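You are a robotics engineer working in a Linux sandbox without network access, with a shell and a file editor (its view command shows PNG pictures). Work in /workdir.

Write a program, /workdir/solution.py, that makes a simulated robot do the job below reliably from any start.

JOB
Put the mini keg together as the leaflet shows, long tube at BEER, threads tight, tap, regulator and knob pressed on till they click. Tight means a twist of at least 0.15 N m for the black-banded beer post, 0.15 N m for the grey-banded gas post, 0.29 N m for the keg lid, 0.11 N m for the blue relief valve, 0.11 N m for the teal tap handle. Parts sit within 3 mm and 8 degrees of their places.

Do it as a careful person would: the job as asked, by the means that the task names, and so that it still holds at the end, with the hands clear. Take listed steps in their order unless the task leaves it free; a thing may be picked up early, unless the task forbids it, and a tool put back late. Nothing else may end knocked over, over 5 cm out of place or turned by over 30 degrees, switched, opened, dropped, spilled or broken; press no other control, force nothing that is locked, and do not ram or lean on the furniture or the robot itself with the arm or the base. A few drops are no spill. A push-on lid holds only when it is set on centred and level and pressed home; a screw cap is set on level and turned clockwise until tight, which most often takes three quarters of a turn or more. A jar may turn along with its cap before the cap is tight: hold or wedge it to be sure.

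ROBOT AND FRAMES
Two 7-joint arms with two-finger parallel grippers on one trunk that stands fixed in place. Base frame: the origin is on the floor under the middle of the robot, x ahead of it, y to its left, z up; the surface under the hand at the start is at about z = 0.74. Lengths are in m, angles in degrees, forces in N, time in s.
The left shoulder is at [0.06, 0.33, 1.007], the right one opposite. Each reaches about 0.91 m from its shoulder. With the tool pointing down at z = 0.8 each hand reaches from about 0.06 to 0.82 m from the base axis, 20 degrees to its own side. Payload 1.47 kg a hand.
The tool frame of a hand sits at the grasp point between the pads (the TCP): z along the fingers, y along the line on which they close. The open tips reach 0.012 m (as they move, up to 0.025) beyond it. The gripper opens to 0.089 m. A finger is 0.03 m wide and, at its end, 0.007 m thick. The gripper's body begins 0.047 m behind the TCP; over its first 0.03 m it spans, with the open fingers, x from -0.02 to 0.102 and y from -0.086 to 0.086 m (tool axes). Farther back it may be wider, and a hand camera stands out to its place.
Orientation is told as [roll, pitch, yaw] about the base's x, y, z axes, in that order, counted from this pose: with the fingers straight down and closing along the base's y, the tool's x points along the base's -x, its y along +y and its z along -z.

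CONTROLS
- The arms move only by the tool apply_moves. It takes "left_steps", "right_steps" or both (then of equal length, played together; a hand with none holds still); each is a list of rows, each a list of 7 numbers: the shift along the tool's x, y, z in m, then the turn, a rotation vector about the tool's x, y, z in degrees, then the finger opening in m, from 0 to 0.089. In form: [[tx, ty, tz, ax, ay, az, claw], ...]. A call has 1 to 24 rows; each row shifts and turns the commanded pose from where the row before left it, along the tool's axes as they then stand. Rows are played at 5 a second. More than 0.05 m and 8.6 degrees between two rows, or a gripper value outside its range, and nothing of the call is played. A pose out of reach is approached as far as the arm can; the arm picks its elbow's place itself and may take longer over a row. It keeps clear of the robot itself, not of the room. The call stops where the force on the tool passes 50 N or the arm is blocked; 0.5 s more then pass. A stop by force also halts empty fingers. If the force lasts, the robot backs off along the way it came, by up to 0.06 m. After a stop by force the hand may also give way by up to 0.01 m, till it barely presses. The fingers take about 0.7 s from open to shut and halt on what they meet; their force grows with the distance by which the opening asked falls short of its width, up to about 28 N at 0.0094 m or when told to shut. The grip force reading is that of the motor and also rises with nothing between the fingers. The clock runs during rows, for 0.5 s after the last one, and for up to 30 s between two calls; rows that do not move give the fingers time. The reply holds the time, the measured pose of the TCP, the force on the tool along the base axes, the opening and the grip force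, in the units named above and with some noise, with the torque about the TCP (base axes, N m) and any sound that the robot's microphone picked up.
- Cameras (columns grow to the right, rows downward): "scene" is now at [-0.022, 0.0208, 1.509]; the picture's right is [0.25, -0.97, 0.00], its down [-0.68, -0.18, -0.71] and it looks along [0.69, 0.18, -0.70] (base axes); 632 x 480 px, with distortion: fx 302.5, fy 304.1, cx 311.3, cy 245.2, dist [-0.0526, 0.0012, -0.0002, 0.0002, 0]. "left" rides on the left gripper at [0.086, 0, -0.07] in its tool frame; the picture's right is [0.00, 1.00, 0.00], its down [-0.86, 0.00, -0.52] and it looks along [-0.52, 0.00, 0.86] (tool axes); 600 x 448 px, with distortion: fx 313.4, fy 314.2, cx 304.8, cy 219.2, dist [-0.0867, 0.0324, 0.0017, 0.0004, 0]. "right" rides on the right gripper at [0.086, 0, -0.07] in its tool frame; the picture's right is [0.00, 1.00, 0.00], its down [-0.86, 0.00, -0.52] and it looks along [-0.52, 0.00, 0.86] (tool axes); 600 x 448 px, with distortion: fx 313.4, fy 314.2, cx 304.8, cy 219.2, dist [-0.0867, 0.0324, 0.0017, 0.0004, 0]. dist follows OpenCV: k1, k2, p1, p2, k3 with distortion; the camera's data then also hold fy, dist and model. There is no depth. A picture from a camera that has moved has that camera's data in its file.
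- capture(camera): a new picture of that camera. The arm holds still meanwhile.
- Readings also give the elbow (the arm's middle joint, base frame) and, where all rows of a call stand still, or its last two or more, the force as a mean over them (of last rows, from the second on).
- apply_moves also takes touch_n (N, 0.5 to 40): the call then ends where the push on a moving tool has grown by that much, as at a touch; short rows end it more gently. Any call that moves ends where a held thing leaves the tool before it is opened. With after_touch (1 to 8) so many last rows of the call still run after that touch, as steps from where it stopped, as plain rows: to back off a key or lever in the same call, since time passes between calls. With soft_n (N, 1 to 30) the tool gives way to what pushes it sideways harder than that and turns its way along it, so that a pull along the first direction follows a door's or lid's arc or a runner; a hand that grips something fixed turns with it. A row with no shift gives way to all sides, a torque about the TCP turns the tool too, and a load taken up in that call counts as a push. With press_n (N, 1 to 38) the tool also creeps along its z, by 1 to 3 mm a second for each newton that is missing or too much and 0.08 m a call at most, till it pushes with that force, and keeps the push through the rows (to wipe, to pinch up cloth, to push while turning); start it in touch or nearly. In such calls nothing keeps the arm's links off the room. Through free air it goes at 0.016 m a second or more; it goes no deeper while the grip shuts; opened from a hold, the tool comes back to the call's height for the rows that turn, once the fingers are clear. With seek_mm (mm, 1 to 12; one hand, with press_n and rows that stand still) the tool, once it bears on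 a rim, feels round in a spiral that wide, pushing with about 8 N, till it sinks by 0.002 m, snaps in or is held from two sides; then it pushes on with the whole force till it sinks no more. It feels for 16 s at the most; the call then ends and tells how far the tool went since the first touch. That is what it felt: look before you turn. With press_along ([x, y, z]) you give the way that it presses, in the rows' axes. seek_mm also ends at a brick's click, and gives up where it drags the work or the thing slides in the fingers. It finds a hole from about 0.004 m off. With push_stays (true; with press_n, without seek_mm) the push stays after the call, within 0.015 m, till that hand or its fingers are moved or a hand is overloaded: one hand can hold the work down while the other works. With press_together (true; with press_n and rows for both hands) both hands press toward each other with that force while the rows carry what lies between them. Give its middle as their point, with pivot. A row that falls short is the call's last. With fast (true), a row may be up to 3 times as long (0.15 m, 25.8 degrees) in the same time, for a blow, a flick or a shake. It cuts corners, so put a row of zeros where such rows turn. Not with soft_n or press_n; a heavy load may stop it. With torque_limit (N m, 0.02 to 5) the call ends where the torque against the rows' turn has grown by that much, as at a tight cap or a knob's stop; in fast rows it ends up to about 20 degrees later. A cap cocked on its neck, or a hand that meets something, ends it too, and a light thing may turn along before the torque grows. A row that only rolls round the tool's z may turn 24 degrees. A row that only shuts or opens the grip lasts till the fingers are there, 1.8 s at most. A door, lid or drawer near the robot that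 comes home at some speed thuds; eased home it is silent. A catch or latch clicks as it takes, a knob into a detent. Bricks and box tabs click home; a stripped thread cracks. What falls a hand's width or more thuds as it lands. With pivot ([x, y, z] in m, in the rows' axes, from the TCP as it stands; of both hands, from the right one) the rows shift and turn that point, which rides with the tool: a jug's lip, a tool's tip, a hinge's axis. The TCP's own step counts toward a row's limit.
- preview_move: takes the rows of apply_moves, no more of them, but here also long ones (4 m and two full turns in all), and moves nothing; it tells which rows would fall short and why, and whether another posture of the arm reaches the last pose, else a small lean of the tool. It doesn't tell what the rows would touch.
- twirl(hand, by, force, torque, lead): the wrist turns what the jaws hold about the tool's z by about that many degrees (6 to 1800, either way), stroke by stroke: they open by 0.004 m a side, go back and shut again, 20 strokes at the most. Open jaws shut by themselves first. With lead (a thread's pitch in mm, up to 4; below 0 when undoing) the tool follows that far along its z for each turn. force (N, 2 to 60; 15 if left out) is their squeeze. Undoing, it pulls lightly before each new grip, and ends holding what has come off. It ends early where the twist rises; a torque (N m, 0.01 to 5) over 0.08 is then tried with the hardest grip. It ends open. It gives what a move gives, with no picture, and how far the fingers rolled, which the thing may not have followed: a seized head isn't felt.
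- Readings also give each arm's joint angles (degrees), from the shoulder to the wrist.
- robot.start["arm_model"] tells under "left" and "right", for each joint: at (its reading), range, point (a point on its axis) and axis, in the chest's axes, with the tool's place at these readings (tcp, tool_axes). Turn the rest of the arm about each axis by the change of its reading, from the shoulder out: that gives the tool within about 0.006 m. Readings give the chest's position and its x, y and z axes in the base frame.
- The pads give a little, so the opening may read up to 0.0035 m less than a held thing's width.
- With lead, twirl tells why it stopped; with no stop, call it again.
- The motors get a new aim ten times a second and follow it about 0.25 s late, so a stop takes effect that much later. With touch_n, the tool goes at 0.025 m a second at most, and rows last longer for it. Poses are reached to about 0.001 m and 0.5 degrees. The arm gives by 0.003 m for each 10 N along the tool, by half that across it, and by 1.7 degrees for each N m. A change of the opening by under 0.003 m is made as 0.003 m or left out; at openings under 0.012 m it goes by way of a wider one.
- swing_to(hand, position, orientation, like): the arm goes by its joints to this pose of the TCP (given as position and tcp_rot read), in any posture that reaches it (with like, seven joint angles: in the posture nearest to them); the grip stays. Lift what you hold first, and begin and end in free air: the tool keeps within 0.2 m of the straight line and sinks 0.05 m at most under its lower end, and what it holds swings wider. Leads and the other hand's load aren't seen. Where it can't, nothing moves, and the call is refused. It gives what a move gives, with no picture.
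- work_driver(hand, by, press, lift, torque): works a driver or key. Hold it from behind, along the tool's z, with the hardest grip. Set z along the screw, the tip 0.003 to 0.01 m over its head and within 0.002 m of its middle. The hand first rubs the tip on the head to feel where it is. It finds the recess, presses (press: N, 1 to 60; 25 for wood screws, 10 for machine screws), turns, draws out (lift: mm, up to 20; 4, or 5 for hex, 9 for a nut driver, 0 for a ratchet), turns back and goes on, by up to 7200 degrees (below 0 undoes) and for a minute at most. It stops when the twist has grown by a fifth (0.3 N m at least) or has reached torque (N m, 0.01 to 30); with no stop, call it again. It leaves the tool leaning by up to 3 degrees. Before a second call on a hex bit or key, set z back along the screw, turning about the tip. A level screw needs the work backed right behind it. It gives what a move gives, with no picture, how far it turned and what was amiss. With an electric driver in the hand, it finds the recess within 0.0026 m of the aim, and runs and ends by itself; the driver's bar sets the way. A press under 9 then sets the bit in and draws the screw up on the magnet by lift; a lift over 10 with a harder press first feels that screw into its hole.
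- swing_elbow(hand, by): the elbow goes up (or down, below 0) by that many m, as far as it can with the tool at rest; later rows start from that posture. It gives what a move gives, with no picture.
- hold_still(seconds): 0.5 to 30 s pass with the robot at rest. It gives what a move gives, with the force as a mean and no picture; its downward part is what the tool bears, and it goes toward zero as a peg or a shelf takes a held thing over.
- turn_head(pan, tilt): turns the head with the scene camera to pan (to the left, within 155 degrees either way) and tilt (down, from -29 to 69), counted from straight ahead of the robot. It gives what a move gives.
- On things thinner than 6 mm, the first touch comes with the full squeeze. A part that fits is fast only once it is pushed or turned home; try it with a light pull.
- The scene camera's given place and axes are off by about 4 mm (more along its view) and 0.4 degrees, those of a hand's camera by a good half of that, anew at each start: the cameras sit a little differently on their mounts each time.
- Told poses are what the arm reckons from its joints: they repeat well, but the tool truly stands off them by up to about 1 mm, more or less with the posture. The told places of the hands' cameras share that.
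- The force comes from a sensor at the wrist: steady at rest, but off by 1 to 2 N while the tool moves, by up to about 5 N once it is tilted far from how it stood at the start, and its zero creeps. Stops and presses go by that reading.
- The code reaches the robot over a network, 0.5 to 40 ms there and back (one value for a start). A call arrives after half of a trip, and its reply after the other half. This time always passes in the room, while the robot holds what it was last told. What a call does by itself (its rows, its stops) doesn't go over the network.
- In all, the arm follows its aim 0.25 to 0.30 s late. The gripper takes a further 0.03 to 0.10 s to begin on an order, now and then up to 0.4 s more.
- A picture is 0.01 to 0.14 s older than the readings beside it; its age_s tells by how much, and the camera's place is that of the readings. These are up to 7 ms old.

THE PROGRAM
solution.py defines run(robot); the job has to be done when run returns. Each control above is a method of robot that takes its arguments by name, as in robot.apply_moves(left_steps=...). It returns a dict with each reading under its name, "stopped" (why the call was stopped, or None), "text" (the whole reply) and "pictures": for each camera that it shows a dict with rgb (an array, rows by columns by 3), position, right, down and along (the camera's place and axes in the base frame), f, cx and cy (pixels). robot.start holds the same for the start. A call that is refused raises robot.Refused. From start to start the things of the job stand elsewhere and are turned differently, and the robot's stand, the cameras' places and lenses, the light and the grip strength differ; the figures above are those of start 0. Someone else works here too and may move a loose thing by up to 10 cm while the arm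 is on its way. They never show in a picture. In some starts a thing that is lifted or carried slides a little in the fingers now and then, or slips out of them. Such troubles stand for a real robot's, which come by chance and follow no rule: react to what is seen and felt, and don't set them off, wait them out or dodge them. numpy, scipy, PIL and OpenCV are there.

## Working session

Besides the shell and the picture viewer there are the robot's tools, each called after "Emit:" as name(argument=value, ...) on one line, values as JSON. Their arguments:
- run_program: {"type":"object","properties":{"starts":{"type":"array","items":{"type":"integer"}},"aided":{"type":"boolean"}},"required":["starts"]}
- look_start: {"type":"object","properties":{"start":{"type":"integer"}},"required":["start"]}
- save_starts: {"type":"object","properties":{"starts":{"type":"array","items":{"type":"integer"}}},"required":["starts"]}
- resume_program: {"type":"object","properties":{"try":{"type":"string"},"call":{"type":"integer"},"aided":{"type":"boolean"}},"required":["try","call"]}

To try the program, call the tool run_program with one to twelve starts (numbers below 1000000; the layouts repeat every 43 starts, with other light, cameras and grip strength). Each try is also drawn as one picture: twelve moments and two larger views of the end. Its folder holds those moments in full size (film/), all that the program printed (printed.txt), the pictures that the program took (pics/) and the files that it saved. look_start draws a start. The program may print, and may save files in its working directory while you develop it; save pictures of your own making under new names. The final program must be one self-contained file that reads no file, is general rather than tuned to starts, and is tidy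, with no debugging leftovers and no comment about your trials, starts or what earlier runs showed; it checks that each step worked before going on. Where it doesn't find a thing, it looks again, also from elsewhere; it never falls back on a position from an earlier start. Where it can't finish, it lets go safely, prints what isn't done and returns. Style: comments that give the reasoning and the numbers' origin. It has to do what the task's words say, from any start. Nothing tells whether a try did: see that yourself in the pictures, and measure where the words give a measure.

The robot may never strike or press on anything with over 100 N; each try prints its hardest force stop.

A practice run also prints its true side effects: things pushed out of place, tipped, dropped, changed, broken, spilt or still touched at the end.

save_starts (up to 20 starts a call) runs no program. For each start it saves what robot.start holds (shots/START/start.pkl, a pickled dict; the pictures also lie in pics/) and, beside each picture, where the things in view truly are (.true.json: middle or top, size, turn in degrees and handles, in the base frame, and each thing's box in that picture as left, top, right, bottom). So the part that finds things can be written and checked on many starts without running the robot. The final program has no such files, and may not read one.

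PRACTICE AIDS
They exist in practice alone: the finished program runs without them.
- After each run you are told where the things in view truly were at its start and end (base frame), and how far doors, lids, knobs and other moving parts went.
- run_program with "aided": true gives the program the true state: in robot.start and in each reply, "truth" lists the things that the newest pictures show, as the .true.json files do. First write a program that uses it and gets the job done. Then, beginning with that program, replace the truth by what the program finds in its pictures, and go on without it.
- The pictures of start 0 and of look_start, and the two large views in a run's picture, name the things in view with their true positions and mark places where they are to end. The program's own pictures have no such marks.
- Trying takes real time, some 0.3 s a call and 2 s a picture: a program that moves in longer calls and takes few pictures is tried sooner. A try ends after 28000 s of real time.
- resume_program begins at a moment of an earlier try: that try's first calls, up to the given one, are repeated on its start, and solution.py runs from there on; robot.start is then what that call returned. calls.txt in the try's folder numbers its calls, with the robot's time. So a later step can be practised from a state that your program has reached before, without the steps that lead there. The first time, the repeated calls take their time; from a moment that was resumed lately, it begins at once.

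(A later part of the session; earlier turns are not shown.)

```bash
cd /workdir; cat src/f_plan.py
```

```text
# ---------------------------------------------------------------------------------------------- planning

# How far from where it stood the keg may be slid. At 5 cm it would be out of place, and tightening can add 7 mm.
LEEWAYS = (0.026, 0.038)
Move = namedtuple("Move", "cost arm hold piece pick goal place")


class Room:
    """What stands on the table, and the choice of grips and poses among it."""

    def __init__(self, arms):
        self.arms = arms
        self.keg, self.leaflet = Keg(), Leaflet()
        self.loose = []  # the parts that are not on the keg yet
        self.doubts = set()  # sightings of parts that could then not be fetched
        self.fixtures = []
        self.stand = []
        self.keg_home = None

    def fence(self):
        """Keeps the hands away from what belongs to the bench: the flat valve rest to the
        right of the keg, and the neighbouring kits and their cards, half a metre to each side."""
        self.keg_home = self.keg.site(MIDDLE, TABLE)
        x, y = self.keg_home[:2]
        self.fixtures = [[x - 0.03, y - 0.27, x - 0.03, y - 0.27, 0.025, TABLE + 0.01]]
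        for side, card in ((-1, 0.53), (1, 0.61)):
            self.fixtures += [[x - 0.3, y + side * 0.68, x + 0.4, y + side * 0.68, 0.1, 0.95],
                              [x + 0.27, y + side * card, x + 0.27, y + side * 0.9, 0.1, 1.0]]

    def table(self):
        """Spots all over the free table and the stand, 4 mm apart. The table's front edge is 0.24 before the keg."""
        spots = self.keg_home + mesh(np.arange(-0.232, 0.3, 0.004), around(0.52, 0.004), [0])
        spots = spots[(clearance(spots[:, None] + 0.02 * UP, [*self.keg.columns(), *self.fixtures]) > 0.003)
                      & (self.leaflet.clearance(spots[:, None]) > 0)]
        return np.vstack([spots, spots[clearance(spots[:, None], self.stand) < 0] + (STAND - TABLE) * UP])

    def likely(self, piece):
        """A weight for a sighting: less for a fallen part, and less toward the neighbouring kits and under the leaflet."""
        x, y, _ = piece.middle - self.keg_home
        fallen = 0.6 if piece.kind == "long tube" else 0.9  # any straight edge looks somewhat like that tube
        return (1 if abs(piece.lean) < 5 else fallen) * (1 if x < 0.255 and -0.445 < y < 0.485 else 0.4)

    def doubted(self, piece):
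        """How often such a part was sought in vain before, at about that place and that way round."""
        return sum(other is not piece and other.kind == piece.kind and other.axis @ piece.axis > 0.7
                   and apart(other.middle, piece.middle) < 0.01 + piece.shape.height / 2 for other in self.doubts)

    def posts(self):
        return [piece for piece in self.loose if piece.shape is POST]

    def name_posts(self):
        """The two differ only in their bands: the paler one is the gas post."""
        posts = sorted(self.posts(), key=lambda post: post.pallor)
        for post, kind in zip(posts, ["beer post", "gas post"] if len(posts) > 1 or posts and posts[0].pallor < 0 else ["gas post"]):
            post.kind = kind

    def note_stand(self):
        """The stand shows by what is in it: the long tube at one end, a poppet at the other."""
        feet = np.array([piece.foot for piece in self.loose if TABLE + 0.005 < piece.foot[2] and piece.upright])
        if len(feet) > 1 and not self.stand:
            spans = apart(feet[:, None], feet)
            a, b = feet[list(np.unravel_index(spans.argmax(), spans.shape))]
            if 0.08 < spans.max() < 0.16:
                reach = unit(at_height(b - a, 0)) * (0.152 - spans.max())
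                self.stand = [[*(a - reach)[:2], *(b + reach)[:2], 0.034, STAND]]

    def clearance(self, points, without=None, keg=True):
        """For each set of points, the least distance to anything on the table but that part."""
        parts = [column for piece in self.loose if piece is not without for column in piece.columns()]
        columns = parts + (list(self.keg.columns()) if keg else []) + self.fixtures + self.stand
        return np.minimum(clearance(points, columns), self.leaflet.clearance(points))

    def costs(self, arm, poses, hold, rise, without=None):
        """How awkward each pose is for working on the held part there; infinite where it can't be done."""
        stretch = np.maximum(arm.stretch(poses), arm.stretch(shifted(poses, rise * UP)))
        missed = (abs(wrap(poses[:, None] - arm.misses)) < [0.03, 0.03, 0.12, 25, 8]).all(2).sum(1)
        able = np.flatnonzero(arm.supple(poses) & (stretch <= REACH) & (arm.crossing(poses) < 0.09)
                              & (TILTS[0] < poses[:, 4]) & (poses[:, 4] < TILTS[1]))
        costs = np.full(len(poses), np.inf)
        if len(able):
            sight = CAMERA + (hold.piece.middle - CAMERA) * np.linspace(0, 0.6, 6)[:, None]
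            backed = [hand_points(round(hold.opening, 3)) - [0, 0, hold.retreat]] if hold.retreat else []
            points = arm.points(poses[able], hold.opening, [sight, *backed])
            room = np.where(points[..., 2].min(1) > TABLE, self.clearance(points, without), 0)
            bend, turn = arm.wrist(poses[able])
            costs[able] = (np.where(room > 0.5 * MM, 3 * (1 - room.clip(0, 0.02) / 0.02) ** 2, np.inf)
                           + (turn / 170) ** 4 + (30 - bend).clip(0) / 10 + 15 * (stretch[able] - 0.6).clip(0)
                           + 15 * (0.33 - stretch[able]).clip(0) + 15 * arm.crossing(poses[able]).clip(0) + 6 * missed[able])
        return costs

    def best_pose(self, arm, hold, goal, rise, without=None, prefer=None):
        """The cost of the hand's best pose for the held part being where the goal is, and that pose."""
        poses = hold.choices(goal)
        costs = self.costs(arm, poses, hold, rise, without)
        if prefer == "room to turn":  # a screw's first stroke follows at once, clockwise
            free = np.isfinite(costs) & (wrap(poses[:, 3] - arm.azimuth(poses)) > 15 - WRIST)
            run = np.cumprod([np.roll(free, shift) for shift in range(24)], axis=0).sum(0)
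            costs = costs + 2 * (1 - run / 24) ** 2
        elif prefer is not None:
            costs = costs + abs(wrap(poses[:, 3] - prefer)) / 300
        return costs.min(), poses[costs.argmin()]

    def handling(self, piece, grip, shift=None):
        """The cost, arm, hold and pose to work on something with a nearly upright hand. One that is
        to be shifted is taken with the fingers closing along the shift: so they keep it from tipping."""
        options = []
        for arm in self.arms:
            for hold in (Hold(piece.kind, tilt, grip) for tilt in (0, 5, 10, 20)):
                poses = hold.choices(piece) if shift is None else hold.poses(piece.foot, bearing(shift) + np.array([-90, 90]))
                costs = self.costs(arm, poses, hold, hold.rise)
                if shift is not None:
                    costs[arm.stretch(shifted(poses, shift + hold.rise * UP)) > REACH] = np.inf
                options.append((costs.min() + hold.tilt / 4 + 0.5 * arm.parked, arm, hold, poses[costs.argmin()]))
        return min(options, key=lambda option: option[0])

    def holds(self, piece):
        """The ways to take the part, the plainest first, each with its cost."""
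        kind, nosed = piece.kind, piece.nose is not None
        if piece.lying:  # standing it up takes a quarter turn of the hand, so it starts from far to one side
            lean, roll = piece.attitude
            tilts = [] if kind not in LYING else [0] if lean > 110 else [0, -30, 60, -35, 65, 30, -25, 55]
            for tilt, way in mesh(tilts, [1, -1]):
                width, lowest = GRIPS[kind] if abs(np.sin(np.radians(roll))) > 0.7 else LYING[kind]
                # From the side of its foot, the pads' low corner has to reach on to a slender part's wide end.
                lowest += 19 * (way * tilt > 0 and kind in TOPPLERS)
                yield 1 + abs(tilt) / 60, Hold(kind, tilt, (width, lowest), way * 90 + roll if nosed else None, way * lean)
        elif not piece.upright:
            for tilt in (60, -30):
                yield 2, Hold(kind, tilt, (GRIPS[kind][0], 2), lean=180)
        else:
            for tilt in (0, 5, -5, 10, -10, 15, 20, -20, 25, 30, -30, 35, 40, 45, 50, 55):
                for turn in (0, 180) if nosed else (None,) if kind != "gasket" or abs(tilt) <= 10 else ():
                    yield abs(tilt) / (2 if kind == "gasket" else 15), Hold(kind, tilt, None, turn)  # a tilted pad misses its low wall
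            # With the spout or gauge in the way of the fingers, the pin on top can be taken from any side.
            for tilt in (0, 10, -10, 20, 30, 40, 50) if nosed else ():
                for turn in np.arange(0, 360, 15.0):
                    yield 3 + abs(tilt) / 15, Hold(kind, tilt, PINS[kind], turn)

    def goal(self, step, hold):
        """The part as it rests on its place; one that falls into it, as far down as the fingers can go with it."""
        return self.keg.part(step, step.rest if step.fixing else max(step.rest, step.entry + 1.5 * MM - hold.lowest))

    def clutches(self, piece):
        """The rough ways to take a fallen part or the gasket."""
        shares = (0.5, 0.12, 0.88) if piece.kind == "long tube" else (0.5,)
        skews = [75, 90, 105, 255, 270, 285] if piece.shape.ring and piece.lying else np.arange(0, 360, 15.0)
        for tilt, skew, share in mesh([0, -15, 15, 30, 45, 60], skews, shares) if piece.shape.ring or not piece.upright else ():
            clutch = Clutch(piece, tilt, skew, share)
            if clutch.opening < 0.085:  # askew, the part is more likely to spring from the pads
                yield 6 + abs(tilt) / 30 + abs(np.sin(np.radians(2 * skew))), clutch

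    def grips(self, piece, holds=None):
        """The holds and arms that get at the part where it is, cheapest first, each with the least that a move with it costs."""
        grips = [(cost + self.best_pose(arm, hold, piece, hold.rise, piece)[0] + 0.3 * arm.parked, arm, hold)
                 for cost, hold in holds or self.holds(piece) for arm in self.arms]
        return sorted((grip for grip in grips if np.isfinite(grip[0])), key=lambda grip: grip[0])

    def access(self, piece):
        """The least cost of getting at a part."""
        grips = self.grips(piece) or self.grips(piece, self.clutches(piece))
        return grips[0][0] if grips else np.inf

    def move(self, piece, grips, target):
        """The best of these grips to take the part to a target, which is its step or a stop on the table; None if none does."""
        best = None
        for cost, arm, hold in grips:
            if best and cost >= best.cost:
                continue
            goal, rise, prefer = target, 0.04, None
            if isinstance(target, Step):
                goal, prefer = self.goal(target, hold), "room to turn" if target.fixing == "screw" else None
                rise = max(target.entry + 0.015 - goal.foot[2], hold.clear)
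            elif goal.lying and abs(goal.lean - piece.lean) > 20:  # the fingers reach lower than it does; it falls the last few millimetres
                goal = goal.moved(np.eye(3), (0.018 if piece.kind in TOPPLERS and piece.lean > 90 else 0.009) * UP)
            placing, place = self.best_pose(arm, hold, goal, rise, piece, prefer)
            if cost + placing < (best.cost if best else np.inf):
                best = Move(cost + placing, arm, hold, piece, None, goal if isinstance(target, Step) else target, place)
        return best and best._replace(pick=self.best_pose(best.arm, best.hold, piece, best.hold.rise, piece, best.place[3])[1])

    def free_spots(self, piece):
        """Places on the table's near half, roomiest first, where a part can be put down."""
        spots = self.keg_home + mesh(np.arange(-0.17, 0.03, 0.02), around(0.3, 0.02), [0])
        room = self.clearance(spots[:, None] + 0.015 * UP, piece) - 0.1 * abs(spots[:, 1])
        room[apart(spots, piece.foot) < 0.05 * piece.upright] = -1
        found = []
        while len(found) < 5 and room.max() > piece.shape.radius:
            found.append(spots[room.argmax()])
            room[apart(spots, found[-1]) < 0.08] = -1
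        return found

    def stops(self, piece, attitude):
        """The part as it could be put down on its way, in that attitude."""
        for spot in self.free_spots(piece):
            headings = np.arange(0, 360, 45.0) if piece.kind in NOSES or attitude[0] % 180 else [0]
            for stop in (Piece.at(piece.kind, np.append(spot, heading), attitude) for heading in headings):
                if self.clearance(stop.points()[None], piece)[0] > 0.004:
                    yield stop

    def plan(self, piece, step):
        """The next move for a part, or None. One that could not be taken as it was seen may lean on something; so the rough way is tried in turn."""
        if self.doubted(piece) % 2 or piece.shape.ring and piece.foot[2] > STAND:
            return self.rough_plan(piece, step) or self.neat_plan(piece, step)
        return self.neat_plan(piece, step) or self.rough_plan(piece, step)

    def neat_plan(self, piece, step):
        """The move onto the keg, or else to a stop from where that is easier."""
        grips = self.grips(piece)
        best = self.move(piece, grips, step) if piece.upright or piece.kind in TOPPLERS else None
        if best and best.cost < 9:
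            return best
        for attitude in [STANDING] if piece.upright else [piece.laid] if piece.kind in TOPPLERS else [STANDING, piece.laid]:
            best = self.detour(piece, grips, attitude, step, best)
            if best:
                break
        return best

    def rough_plan(self, piece, step):
        return self.detour(piece, self.grips(piece, self.clutches(piece))[:12], piece.attitude, step)

    def detour(self, piece, grips, attitude, step, best=None):
        """The move to the stop from which the part goes on most easily, unless the best one so far is better."""
        firsts = filter(None, (self.move(piece, grips, stop) for stop in self.stops(piece, attitude)))
        for first in sorted(firsts, key=lambda move: move.cost)[:None if attitude[0] else 12]:
            stop = first.goal
            onward = step if stop.upright or piece.kind in TOPPLERS else Piece.at(stop.kind, stop.place, STANDING)
            second = self.move(stop, self.grips(stop), onward)
            total = first.cost + 3 + (second.cost if second else 20)
            if total < (best.cost if best else np.inf) and (second or not piece.upright):
                best = first._replace(cost=total)
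                if second and second.cost < 5:
                    break
        return best

    def room_for(self, piece):
        """The slide of the keg, within its leeway and over free table, after which a hand gets at the
        part best; with the arm, hold and pose that take the keg by its neck or lid. None if none helps."""
        start, best, least = self.keg.place, None, self.access(piece) + 3
        neck, width = Piece("lid", self.keg.site(MIDDLE, DECK)), 2 * (NECK if self.keg.tops[MIDDLE][0] is NECK else SHAPES["lid"]).radius
        outline = self.keg.site(MIDDLE, TABLE + 0.005) + 0.102 * level(np.arange(0, 360, 5.0))
        gap = min(self.clearance(outline[None], keg=False)[0], 0.004)
        for leeway, way in mesh(LEEWAYS, np.arange(0, 360, 30.0)):
            shift = at_height(self.keg_home + leeway * level(way) - start, 0)
            if np.linalg.norm(shift) > 0.008 and self.clearance(outline + shift * np.linspace(0.2, 1, 5)[:, None, None], keg=False).min() >= gap:
                cost, *handling = self.handling(neck, (width / MM, 8), shift)
                self.keg.place = start + shift
                cost = cost / 4 + 150 * leeway + self.access(piece)
                self.keg.place = start
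                if cost < least:
                    best, least = (shift, *handling), cost
        return best

    def clearing(self, piece):
        """The move that takes a neighbour out of a part's way, or None."""
        loose = self.loose
        for other in sorted(loose, key=lambda other: apart(other.middle, piece.middle))[1:4]:
            self.loose = [one for one in loose if one is not other]
            helps, self.loose = np.isfinite(self.access(piece)), loose
            if helps and other.place[2] < TABLE + 0.005:
                grips = self.grips(other)
                moves = list(filter(None, (self.move(other, grips, stop) for stop in self.stops(other, other.attitude))))
                if moves:
                    return min(moves, key=lambda move: move.cost)
        return None

    def swing(self, arm, hold, foot, through=None):
        """The widest range of headings, highest first, over which the hand can turn the part on its axis."""
        headings = arm.azimuth(foot) + around(160, 10)
        free = np.isfinite(self.costs(arm, hold.poses(foot, headings), hold, hold.clear))
        edges = np.flatnonzero(np.diff([0, *free, 0])).reshape(-1, 2)
        ranges = [(headings[end - 1], headings[first]) for first, end in edges]
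        if through is not None:
            ranges = [(high, low) for high, low in ranges if low - 10 <= through <= high + 10] or [(through, through)]
        return max(ranges, key=lambda pair: pair[0] - pair[1], default=(0, 0))

    def turner(self, kind, foot, arm=None, hold=None):
        """The arm and the hold that turn a part on the keg in the fewest strokes, the present ones if they are nearly as good."""
        def cost(pair):
            high, low = self.swing(*pair, foot)
            return 360 / max(high - low - 40, 1) + abs(pair[1].tilt) / 4 + 0.6 * (pair[1] is not hold) + 0.6 * (pair[0] is not arm)
        fresh = [(other, Hold(kind, tilt)) for other in self.arms for tilt in (0, 5, 10, 15, 20)]
        return min(fresh + ([(arm, hold)] if hold else []), key=cost)
```

```bash
cd /workdir; head -n 300 src/g_job.py
```

```text
# ---------------------------------------------------------------------------------------------- the work

# Where the camera looks, ahead of the keg and to the arm's side of it: first, and if a part is missing then.
SWEEPS = [((0.15, 0.13), (0.13, 0.34), (-0.01, 0.34), (-0.04, 0.1)), ((0.22, 0.02), (0.2, 0.25), (0.03, 0.46), (-0.13, 0.2))]
# Offsets at which a tube's or poppet's tip tries its hole, which takes it from about 1 mm off.
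PECKS = np.vstack([np.zeros(3), 1.4 * MM * level(np.arange(0, 360, 60.0)), 2.7 * MM * level(np.arange(0, 360, 30.0))])


class Job:
    def __init__(self, robot):
        self.robot = robot
        self.arms = [Arm(robot, "right"), Arm(robot, "left")]
        self.room = Room(self.arms)
        self.keg = self.room.keg
        self.steps = list(STEPS)  # those still to do
        self.move = None  # the latest one in which a part was taken
        self.offered = None  # the part that is due, once it has been lowered onto its place

    def run(self):
        self.insist(self.first_look)
        while self.steps:
            self.do(self.steps[0])
            self.keg.add(self.steps.pop(0))
            self.room.loose = [piece for piece in self.room.loose if any(step.kind == piece.kind for step in self.steps)]
        for arm in self.arms:
            self.insist(self.park, arm)

    def give_up(self, why):
        with suppress(Mishap):
            self.let_go()
            for arm in self.arms:
                self.park(arm)
        left = [step.kind for step in self.steps] or ["moving the hands clear"]
        print(f"Not finished ({why}); left to do: {', '.join(left)}")

    def insist(self, action, *arguments):
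        """Gives a move or a look that is cut short two more tries."""
        for _ in range(2):
            try:
                return action(*arguments)
            except Mishap as mishap:
                print(mishap)
                self.let_go()
        return action(*arguments)

    def do(self, step):
        """Works at a step until it has felt right and the part is seen on its place."""
        seated = self.offered = None
        for arm in self.arms:
            arm.clicked = False
        for _ in range(10):
            try:
                firm = self.finish(step, seated) if seated else self.mount(step)
            except Mishap as mishap:
                print(f"{step.kind}: {mishap}")
                self.let_go()
                firm = False
            again, seated = seated is not None, self.insist(self.inspect, step)
            if firm and seated and (seated.foot[2] < step.home + 0.004 or again and step.fixing):
                return
            if not seated or again and not firm:
                self.insist(self.survey)
                if step.kind not in self.missing() and not (firm and self.doubtful(step)):
                    seated = None
                elif firm:  # it is nowhere else, so it is where it was felt
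                    return
        raise Mishap("too many tries")

    def doubtful(self, step):
        return all(piece.score < 0.25 for piece in self.room.loose if piece.kind == step.kind)

    # ------------------------------------------------------------------ getting about

    def fly(self, arm, goal, claw=0.0):
        """Goes up, across at the lowest height that leaves 25 mm to everything, and down. Where the wrist would not
        follow on the straight way, the hand crosses nearly upright. The fingers take their new opening once they are up."""
        arm.sort_joints()
        start, goal = arm.pose, goal.copy()
        goal[3] = arm.azimuth(goal) + wrap(goal[3] - arm.azimuth(goal))
        load, most = [arm.held.points()] if arm.held else [], -1
        pending = list(self.offered.columns()) if self.offered and not arm.held else []
        for height in max(start[2], goal[2]) + np.arange(0, 0.45, 0.015):
            corners = [shifted(pose, (height - pose[2]) * UP) for pose in (start, goal)]
            if not arm.supple(arm.within_reach(through(corners, 0.02, 4))).all():
                corners[1:1] = [np.append(pose[:4], np.clip(pose[4], -8, 8)) for pose in corners]
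            points = arm.points(arm.within_reach(through(corners, 0.02, 8)), max(arm.gap, claw), load)
            room = min(self.room.clearance(points).min(), clearance(points, pending).min(), points[..., 2].min() - TABLE)
            if room > most:
                most, best = room, corners
            if room > 0.025 or height > 1.25:
                break
        path = arm.within_reach(through([start, *best, goal], *((0.04, 8.0) if arm.held else (0.07, 18.0))))
        claws = np.where(np.maximum.accumulate(path[:, 2]) < best[0][2] - 0.003, arm.claw, claw)
        if arm.play(path, claws, fast=not arm.held, free=True):
            raise arm.missed(goal, "the arm was stopped on its way")
        if np.linalg.norm(arm.position - path[-1, :3]) > 0.005 or abs(arm.pose - path[-1])[3:].max() > 3:
            arm.call("swing_elbow", hand=arm.side, by=0.3)
            arm.line(path[-1], settle=2, free=True)
            if np.linalg.norm(arm.position - path[-1, :3]) > 0.005:
                raise arm.missed(goal, "the arm fell short")

    def park(self, arm):
        if not arm.parked:
            self.fly(arm, arm.home)
            arm.parked = True

    def travel(self, arm, goal, claw=0.0):
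        for other in self.arms:
            if other is not arm:
                self.park(other)
        self.fly(arm, goal, claw)

    def rise(self, arm, height):
        """Goes straight up, as far as the arm reaches."""
        goal = shifted(arm.pose, height * UP)
        while arm.stretch(goal) > REACH + 0.005 and goal[2] > arm.position[2] + 0.01:
            goal[2] -= 0.005
        arm.line(goal, stride=0.02, free=True)

    def let_go(self):
        """Puts a carried part back where it came from, and opens and lifts the hands."""
        for arm in self.arms:
            if arm.held:
                with suppress(Mishap):
                    self.put_back(self.move)
            if arm.held:  # it cannot be carried there, so it is set down on whatever is under it
                with suppress(Mishap):
                    arm.lower(arm.position[2] - TABLE, 4, 0.01)
                arm.held = None
            if not arm.parked:
                arm.stay(1, claw=max(arm.claw, arm.gap + 0.012))
                self.rise(arm, 0.04)

    # ------------------------------------------------------------------ looking round

    def find_keg(self):
        """Spots the keg with the head, well enough to bring a hand's camera over it."""
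        for arm in self.arms:
            self.park(arm)
        for pan, tilt in ((0, 50), (20, 42), (-20, 42)):
            self.robot.turn_head(pan=pan, tilt=tilt)
            if self.keg.spot(View(self.robot.capture(camera="scene")["pictures"]["scene"])):
                return
        raise Mishap("the keg was not seen")

    def first_look(self):
        """Each hand looks at the keg from three sides, which also tells how its camera sits, and over its half of the table."""
        self.find_keg()
        close_ups, views = [], []
        for arm in self.arms:
            target, close = self.keg.site(MIDDLE, DECK + 0.012), []
            for turn, tilt, height in ((-100, 0, 0.2), (100, 0, 0.2), (0, 20, 0.17)):
                self.travel(arm, arm.viewpoint(target, arm.azimuth(target) + turn, tilt, height))
                close.append(arm.look())
            self.keg.fit(close, 0.018, 9)
            wide = self.sweep(arm, SWEEPS[0])
            arm.mount = self.keg.calibrate(close, finger_tip(wide))
            arm.cast = self.keg.cast(close)
            for view in close + wide:
                view.remount(arm.mount)
                view.cast = arm.cast
            close_ups += close
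            views += close + wide
        self.keg.learn(close_ups)
        self.room.leaflet.fit(views, self.keg.site(MIDDLE, 0) + [0.22, 0, 0])
        self.room.fence()
        self.take_stock(views)

    def sweep(self, arm, targets):
        """Pictures of the arm's half of the table."""
        views = []
        for ahead, aside in targets:
            self.travel(arm, arm.viewpoint(self.keg.site(MIDDLE, TABLE) + [ahead, aside * arm.sign, 0], 0.0, 22.0, 0.38))
            views.append(arm.look())
        return views

    def missing(self):
        wanted = [step.kind for step in self.steps]
        for piece in self.room.loose:
            wanted.remove(piece.kind)
        return wanted

    def survey(self):
        """Looks over the table anew. If the part that is due is not seen, or only where it was sought in vain, it
        looks from other places too, and then on top of the keg, where steel on steel makes every sighting doubtful."""
        views, kind, room = [], self.steps[0].kind, self.room
        for targets in SWEEPS:
            for arm in sorted(self.arms, key=lambda arm: arm.parked):
                views += self.sweep(arm, targets)
            self.take_stock(views)
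            doubted = [piece for piece in room.loose if piece.kind == kind and room.doubted(piece)]
            if kind not in self.missing() and not doubted:
                return
        views.append(self.view_keg(arm))
        spots = self.keg.deck(-0.012 if kind == "gasket" else min(SHAPES[kind].radius - 0.002, 0.013))
        found = [pair for attitude in (STANDING, *FALLEN[kind]) for pair in sightings(views, self.keg, kind, spots, attitude)]
        score, piece = max(found, key=lambda pair: pair[0], default=(0, None))
        if score > 0.2 and (kind in self.missing() or not room.doubted(piece)):
            piece.score = 0.0
            room.loose = [other for other in room.loose if kind in self.missing() or other is not doubted[0]] + [piece]

    def take_stock(self, views):
        """Finds the parts that are still loose, upright or fallen over."""
        wanted = [step.kind for step in self.steps]
        spots, found, known = self.room.table(), [], self.room.posts()
        taken = occupied(views, self.keg, spots)
        for kind in dict.fromkeys(wanted):
            found += sightings(views, self.keg, kind, spots * [1, 1, 0] + IN_STAND[kind] * UP if kind in IN_STAND else spots, STANDING)
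            for attitude in FALLEN[kind]:
                found += sightings(views, self.keg, kind, taken, attitude)
        for score, piece in found:
            piece.score = score * self.room.likely(piece)
        self.room.loose = share_out([(piece.score / (1 + bool(self.room.doubted(piece))), piece) for _, piece in found if piece.score > 0.14], wanted)
        if "gas post" in wanted:
            for post in self.room.posts():
                post.pallor = pallor(views, self.keg, post) + sum(old.pallor for old in known if apart(old.middle, post.middle) < 0.015)
            self.room.name_posts()
        self.room.note_stand()

    def view_keg(self, arm, aslant=False):
        """Looks down on the keg and finds its place anew; with the head first if it is not near where it was."""
        for least in (0.8, 0.6):
            target, height = self.keg.site(MIDDLE, DECK + 0.03), 0.2 + (arm.held.shape.height if arm.held else 0)
            self.travel(arm, arm.viewpoint(target, *((arm.azimuth(target) - 140 * arm.sign, -12.0, 0.15) if aslant else (0.0, 20.0, height))))
            view = arm.look()
            if arm.held:
                view.hide(arm.load.points())
            if self.keg.follow(view, 0.045, 30, least):
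                return view
            self.find_keg()
        raise Mishap("the keg was not found again")

    def inspect(self, step):
        """The part as it is seen on its place on the keg, or None."""
        view = self.view_keg(min(self.arms, key=lambda arm: arm.parked), aslant=step.kind == "gasket")
        if step.kind == "gasket":
            return gasket_on(view, self.keg, step)
        return part_on(view, self.keg, step) if self.offered else None

    # ------------------------------------------------------------------ taking and putting down

    def fetch(self, step):
        """Picks the part up, by way of the table if no one grip serves both ends."""
        for _ in range(8):
            pieces = [piece for piece in self.room.loose if piece.kind == step.kind]
            if not pieces:
                raise Mishap("it was not found")
            self.room.doubts.add(pieces[0])  # until it is in the hand
            move = self.room.plan(pieces[0], step) or self.make_room(pieces[0])
            if move and self.approach(move.arm, move.hold, move.pick, move.piece):
                self.take(move)
                if move.goal.foot[2] > TABLE + 0.031:
                    return move
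                self.put_down(move)
                if isinstance(move.hold, Clutch):
                    self.survey()
        raise Mishap("it could not be fetched")

    def make_room(self, piece):
        """Slides the keg away from a part that no hand gets at, or else gives the move that takes a neighbour away."""
        slide = self.room.room_for(piece)
        if not slide:
            move = self.room.clearing(piece)
            if not move:
                raise Mishap("no hand gets at it")
            return move
        shift, arm, hold, pose = slide
        self.travel(arm, shifted(pose, hold.rise * UP), hold.opening)
        self.descend(arm, hold, pose)
        self.grasp(arm, hold.width)
        # The hand takes some 10 N of the keg's weight. It lags behind its aim under that load, which is made up for.
        start, goal = arm.position, arm.position + shift
        arm.line(shifted(arm.pose, 0.006 * UP), 0.002)
        for _ in range(2):
            arm.line(shifted(arm.pose, at_height(goal - arm.position, 0)), 0.004, settle=1)
            if arm.position[2] > start[2] + 0.006:  # it tips
                break
        self.keg.place = self.keg.place + at_height(arm.position - start, 0)
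        arm.line(np.append(at_height(arm.position, start[2]), arm.pose[3:]), 0.002, settle=1)
        self.release(arm, hold)
        self.view_keg(arm)
        return None

    def approach(self, arm, hold, pose, piece):
        """Looks at the part from just over it and lowers the open fingers round it.
        Tells False instead if it stands elsewhere than planned for."""
        self.travel(arm, shifted(pose, hold.rise * UP), hold.opening)
        view = arm.look()
        found = self.confirm(view, piece)
        if not found:
            raise arm.missed(pose, "it is no longer where it was")
        if piece.kind == "gas post" and piece in self.room.loose:
            piece.pallor += pallor([view], self.keg, found)
            self.room.name_posts()
            if piece.kind != "gas post":
                return False
        turned, moved = wrap(found.heading - piece.heading) * (piece.lying or piece.nose is not None), apart(found.middle, piece.middle)
        before, piece.foot, piece.axis, piece.nose = piece.attitude, found.foot, found.axis, found.nose
```

```bash
cd /workdir; tail -n +301 src/g_job.py
```

```text
        if moved > 0.005 or abs(turned) > 10 or not np.allclose(found.attitude, before, atol=10):
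            return False
        heading = arm.pose[3] + turned
        # The fingers may come to rest on a rim or a neighbour and still reach a lying part's middle.
        self.descend(arm, hold, hold.poses(piece.foot, np.array([heading]), hold.tilt - pose[4])[0], 0.005 if piece.lying else 0.002)
        return True

    def confirm(self, view, piece):
        """The part as a close picture shows it, or None. From afar it can look much the same another way round."""
        score, found = refit([view], self.keg, piece, 0.008, 12)
        free = piece in self.room.loose and not (piece.upright and piece.kind in IN_STAND)
        attitudes = [STANDING, *FALLEN[piece.kind], *[HEADLONG] * (piece.kind in STUBBY or piece.shape is POST)]
        spots = piece.place[:3] + square_grid(0.004, 0.004)
        rivals = [pair for attitude in attitudes * free for pair in sightings([view], self.keg, piece.kind, spots, attitude)]
        # The paint tells little where a spout hides the body, or where the lid's top mirrors the wood.
        if not found.lying and (view.hide_nose(found) or piece.kind == "lid"):
            found.foot, fit = locate(view, found.shape, piece.foot, 0.008, piece.axis)
            score = max(score, fit / 2)
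        best, rival = max(rivals, key=lambda pair: pair[0], default=(0, None))
        if best > max(1.15 * score, 0.2):
            score, found = best, rival
        if free and piece.kind in STUBBY and not found.lying:
            found = way_up(view, found)
        return found if score > 0.12 else None

    def descend(self, arm, hold, pose, short=0.002):
        pose[3] = arm.pose[3] + wrap(pose[3] - arm.pose[3])
        above = shifted(pose, (hold.rise - 0.01) * UP)
        if arm.play(between(arm.pose, above, 0.005, 5) + between(above, pose, 0.005, 5) + [pose], touch_n=5, free=True):
            if arm.position[2] > pose[2] + short:
                raise arm.missed(pose, "the fingers met something on the way down")

    def grasp(self, arm, width, claw=0.0):
        arm.stay(1, claw=claw)
        if not arm.grips(width):
            raise arm.missed(arm.pose, f"the fingers shut to {arm.gap / MM:.0f} mm")

    def take(self, move):
        arm, hold, self.move, self.offered = move.arm, move.hold, move, None
        self.grasp(arm, hold.width)
        arm.held = hold.draw_in(move.piece.moved(arm.axes.T, -arm.axes.T @ arm.position))
        self.room.loose.remove(move.piece)
        self.room.doubts.discard(move.piece)
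        self.rise(arm, 0.035)

    def put_down(self, move):
        arm = move.arm
        self.fly(arm, shifted(move.place, 0.03 * UP))
        # The sensor is off by up to 2 N as the arm sets out, so the light touch is kept for the last of the way.
        if not arm.lower(0.024, 6, 0.004):
            arm.lower(0.018, 2.5)
        load = arm.load
        stop = Piece.at(load.kind, np.array([*load.middle[:2], move.goal.place[2], load.heading]), move.goal.attitude)
        stop.pallor = move.piece.pallor
        self.room.loose.insert(0, stop)
        self.release(arm, move.hold)

    def put_back(self, move):
        """Puts the carried part down where it came from, unless that was on the keg or the hand, as it now holds it, does not get there."""
        attitude = move.piece.laid if move.piece.kind in TOPPLERS else move.piece.attitude
        stops = [*[move.piece] * int(move.piece.place[2] < STAND + 0.01), *self.room.stops(move.piece, attitude)]
        moves = (self.room.move(move.piece, [(0, move.arm, move.hold)], stop) for stop in stops)
        self.put_down(next(filter(None, moves), move._replace(goal=move.piece, place=move.pick)))

    def release(self, arm, hold):
        arm.held = None
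        arm.stay(1, claw=hold.opening - 0.004)
        if hold.retreat:
            arm.line(shifted(arm.pose, -hold.retreat * arm.axes[:, 2]), 0.01, settle=1)
        self.rise(arm, hold.rise)

    # ------------------------------------------------------------------ onto the keg

    def mount(self, step):
        """Fetches the part, sets it on and makes it fast. Tells whether that felt right."""
        move = self.fetch(step)
        arm, hold = move.arm, move.hold
        self.seat(arm, hold, step, move.place[3])
        if step.fixing == "screw":
            return self.screw(step, arm.load.foot, arm, hold)
        if step.fixing == "snap":
            arm.press(26)
        self.release(arm, hold)
        return arm.clicked or not step.fixing

    def finish(self, step, piece):
        """Makes a part fast that is already on its place: turns it on, or presses it down with the
        finger tips, which also feel whether its top is where it belongs."""
        if step.fixing == "screw":
            return self.screw(step, piece.foot)
        if step.kind == "gasket":
            return self.wipe_down(step, piece)
        arm, pose = self.fingertips_over(piece.foot + (piece.shape.height + 0.003) * UP)
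        arm.lower(0.037 + piece.foot[2] - step.home, 7)
        arm.press(28 if step.fixing else 10)
        home = abs(arm.position[2] - pose[2] + 0.003 + piece.foot[2] - step.home) < 0.002
        self.rise(arm, 0.03)
        return home and (not step.fixing or any(arm.clicked for arm in self.arms))

    def fingertips_over(self, point, shift=None):
        """Brings shut fingers to 30 mm over the point. Gives the arm and its pose with the tips at that point."""
        cost, arm, _, pose = self.room.handling(Piece("lid", point), (0, 0), shift)
        if np.isinf(cost):
            raise Mishap("there is no room to press on it")
        self.travel(arm, shifted(pose, 0.03 * UP))
        return arm, pose

    def wipe_down(self, step, gasket):
        """The gasket drops the last 14 mm and may stick on the neck. The finger tips press on
        its high side and slide outward till they, 14 mm thick, go down beside the neck. Tells whether it then lies flat."""
        out = -unit(at_height(gasket.axis, 0))
        if out.any():
            arm, _ = self.fingertips_over(self.keg.site(MIDDLE, step.entry + 0.002) + 0.024 * out, 0.008 * out)
            arm.lower(0.034, 3)
            arm.line(shifted(arm.pose, 0.008 * out), MM, settle=4, press_n=5, press_along=(arm.axes.T @ -UP).tolist())
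            self.rise(arm, 0.035)
            gasket = self.inspect(step)
        return bool(gasket) and gasket.foot[2] < step.home + 0.004

    def hover(self, arm, hold, step, heading):
        """Holds the part off to the side of its place as the camera sees it, so that both show."""
        pose = hold.poses(self.keg.site(step.site, step.entry), np.array([heading]))[0]
        sight = unit(hold.piece.foot - CAMERA)
        aside = axes_of(pose) @ np.cross(sight, [0, 1, 0]) * (min(self.keg.tops[step.site][0].radius, 0.023) + max(hold.piece.shape.radius, 0.014))
        if step.kind == "long tube":  # its end has to show against bare steel: behind the port, away from the labels
            aside = 0.022 * level(heading + 90)
            aside *= np.sign(aside @ (self.keg.site(MIDDLE, 0) + 0.07 * level(self.keg.place[2]) - pose[:3]))
        self.fly(arm, shifted(pose, aside + (0.012 + max(0, -aside[2])) * UP))

    def sight(self, arm, hold, step):
        """Measures the part in the hand and its place on the keg in one picture, so that the camera's errors cancel.
        The place is the mean of what the labels and its own outline tell; None if neither shows where it was."""
        view = arm.look()
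        arm.held = hold.piece = in_hand(view, hold)
        view.hide(arm.load.points())
        shape, z = self.keg.tops[step.site]
        feet = [self.keg.site(step.site, z)] if self.keg.follow(view, 0.003, 0) else []
        foot, fit = locate(view, shape, self.keg.site(step.site, z), 0.0014 if feet else 0.0028)
        feet += [foot] * int(fit > 0.25)
        return np.mean(feet, 0) if feet else None

    def seat(self, arm, hold, step, heading):
        """Sets the part on its place, and a threaded one into its thread. After a miss it looks at the
        keg anew, and from the third try on it aims round the place."""
        for attempt, miss in enumerate([np.zeros(3)] * 2 + list(2.5 * MM * level(np.array([0, 180, 90, 270.0]) + heading))):
            if attempt in (1, 4):
                self.view_keg(arm)
            self.hover(arm, hold, step, heading)
            if not arm.grips(hold.width):
                raise Mishap("it has shifted in the fingers")
            tilt, target = hold.tilt, self.sight(arm, hold, step)
            if abs(hold.tilt - tilt) > 6:  # it has tipped between the pads, and the hand has to tip back as far
                cost, pose = self.room.best_pose(arm, hold, self.room.goal(step, hold), 0.02, prefer=heading)
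                if np.isinf(cost):
                    raise Mishap("it has tipped in the fingers")
                heading = pose[3]
                self.hover(arm, hold, step, heading)
                target = self.sight(arm, hold, step)
            if target is None and attempt == 0:
                continue
            target = self.keg.site(step.site, DECK) if target is None else target
            entered = self.set_on(arm, hold, step, target + miss, attempt > 0)
            if entered and (step.fixing != "screw" or self.catch_thread(arm, hold, step)):
                return
            arm.stay(1, claw=0.0)
            if arm.line(shifted(arm.pose, max(step.entry + 0.008 - arm.load.foot[2], 0) * UP), 0.002, touch_n=7):
                arm.held = None
                raise Mishap("it is stuck on its place")
            if entered and step.kind == "gas post":  # the beer post goes over this port too, but its thread does not take
                self.move.piece.pallor -= 2
                if self.move.piece.pallor < -3:
                    raise Mishap("it seems to be the other post")
        raise Mishap("it would not go on")

    def set_on(self, arm, hold, step, target, wary):
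        """Lowers the part until it touches, and tells by the depth whether it went in."""
        heading, goal = arm.pose[3], self.room.goal(step, hold)
        self.offered = goal
        if step.kind in NOSES:
            heading += wrap(hold.heading(goal.nose) - heading)
        rest = goal.foot[2]
        over = hold.poses(at_height(target, step.entry + 0.006), np.array([heading]))[0]
        beside = shifted(over, max(0, arm.pose[2] - over[2]) * UP)
        arm.play(between(arm.pose, beside, 0.02, 7) + between(beside, over, 0.01, 7) + [over], free=True)
        if step.kind in TOPPLERS:
            # A push would tip these in the fingers, so they only peck. Once the tip is in, they go down along their own axis.
            for peck in PECKS:
                arm.play([shifted(arm.pose, (over[2] - 0.003 - arm.pose[2]) * UP)] + [shifted(over, peck - 0.003 * UP)] * 2, free=True)
                if not arm.lower(0.009, 2.5, 1.3 * MM):
                    axis = arm.load.axis
                    arm.line(shifted(arm.pose, axis * (rest - arm.load.foot[2]) / axis[2]), 0.005, touch_n=8)
                    break
        else:
            # A push slides it in over the chamfers; from farther off it has to feel for the hole.
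            arm.lower(step.entry + 0.006 - rest + 0.004, 7)
            if arm.load.foot[2] > rest + 0.003 or (wary and step.fixing == "screw"):
                arm.press(8, seek_mm=4)
        return arm.load.foot[2] < rest + 0.003

    # ------------------------------------------------------------------ threads

    def catch_thread(self, arm, hold, step):
        """Gives the part its first stroke, and tells whether the thread holds it."""
        foot = arm.load.foot
        _, low = self.room.swing(arm, hold, foot, arm.pose[3])
        arm.stay(1, claw=arm.gap - 0.005)
        self.stroke(arm, hold, step, foot, low)
        return arm.pull()

    def regrip(self, step, foot, arm, hold):
        """Changes to the hand and the grip that turn the part best: upright, only the last joint has to move."""
        better, grip = self.room.turner(step.kind, foot, arm, hold)
        if grip is not hold:
            piece, (heading, _) = Piece(step.kind, foot), self.room.swing(better, grip, foot)
            if hold:
                heading -= (heading - arm.pose[3]) % 60 * ("post" in step.kind)  # onto flats of the hexagon
                self.release(arm, hold)
            if not any(self.approach(better, grip, grip.poses(piece.foot, np.array([heading]))[0], piece) for _ in range(2)):
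                raise Mishap("it was not found again on the keg")
            foot[:] = piece.foot
            self.grasp(better, grip.width, grip.width - 0.005)
        return better, grip

    def screw(self, step, foot, arm=None, hold=None):
        """Turns the part clockwise stroke by stroke, fast and with a light grip until the twist rises, and then tight."""
        if arm:
            arm.held = None
        arm, hold = self.regrip(step, foot, arm, hold)
        high, low = self.room.swing(arm, hold, foot, arm.pose[3])
        turned, width = 0.0, arm.gap
        while turned < 2400:
            if arm.pose[3] < low + 40:
                back = high - arm.pose[3]
                back -= back % 60 * ("post" in step.kind)
                if back < 30:
                    raise Mishap("there is no room to turn it")
                arm.stay(1, claw=width + 0.01)
                headings = arm.pose[3] + np.linspace(0, back, 1 + int(np.ceil(back / 20)))
                arm.play(hold.poses(foot, np.append(headings[1:], [headings[-1]] * 2)), fast=True, free=True)
            self.grasp(arm, width, width - 0.004)
            start = arm.pose[3]
            if self.stroke(arm, hold, step, foot, low) and arm.pose[3] > low + 15 and self.tighten(arm, hold, step, foot, low, width):
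                self.release(arm, hold)
                return True
            turned += max(start - arm.pose[3], 30)
        raise Mishap("it does not get tight")

    def stroke(self, arm, hold, step, foot, low):
        """Turns down to that heading, following the thread. Tells whether the twist stopped it:
        0.07 N m is more than a free thread takes and less than the light grip passes on."""
        start, stride = arm.pose[3], 23.5 if abs(hold.tilt) < 2 else 12
        headings = np.linspace(start, low, 1 + max(1, int(np.ceil((start - low) / stride))))[1:]
        feet = foot - np.outer(np.minimum((start - headings) / 360 * step.pitch, max(0, foot[2] - step.home)), UP)
        stopped = arm.play(hold.poses(feet, headings), torque_limit=0.07, fast=True)
        foot[2] -= min((start - arm.pose[3]) / 360 * step.pitch, max(0, foot[2] - step.home))
        return stopped is not None

    def tighten(self, arm, hold, step, foot, low, width):
        """Turns on with the hardest grip, a few degrees at a time and with the twist read at rest. Tells whether
        it reached 1.3 times what is asked, or, where the pads or the keg slip before that, at least 1.1 times."""
        arm.stay(1, claw=width + 0.008)
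        slack, twists = arm.twist(foot), [0.0]
        self.grasp(arm, width)
        while arm.pose[3] > low and max(twists) < 1.3 * step.twist:
            if len(twists) > 7 and max(twists[-7:]) < max(twists[:-7]) + 0.01:
                return max(twists) > 1.1 * step.twist
            turned = arm.pose - [0, 0, 0, 3 if twists[-1] < 0.7 * step.twist else 1, 0]
            arm.play(hold.poses(foot, turned[3:4]))
            twists.append(arm.twist(foot) - slack)
        return max(twists) >= 1.3 * step.twist


def run(robot):
    job = Job(robot)
    try:
        job.run()
    except Exception as trouble:  # whatever it was, the hands have to let go and get clear
        job.give_up(trouble)
```

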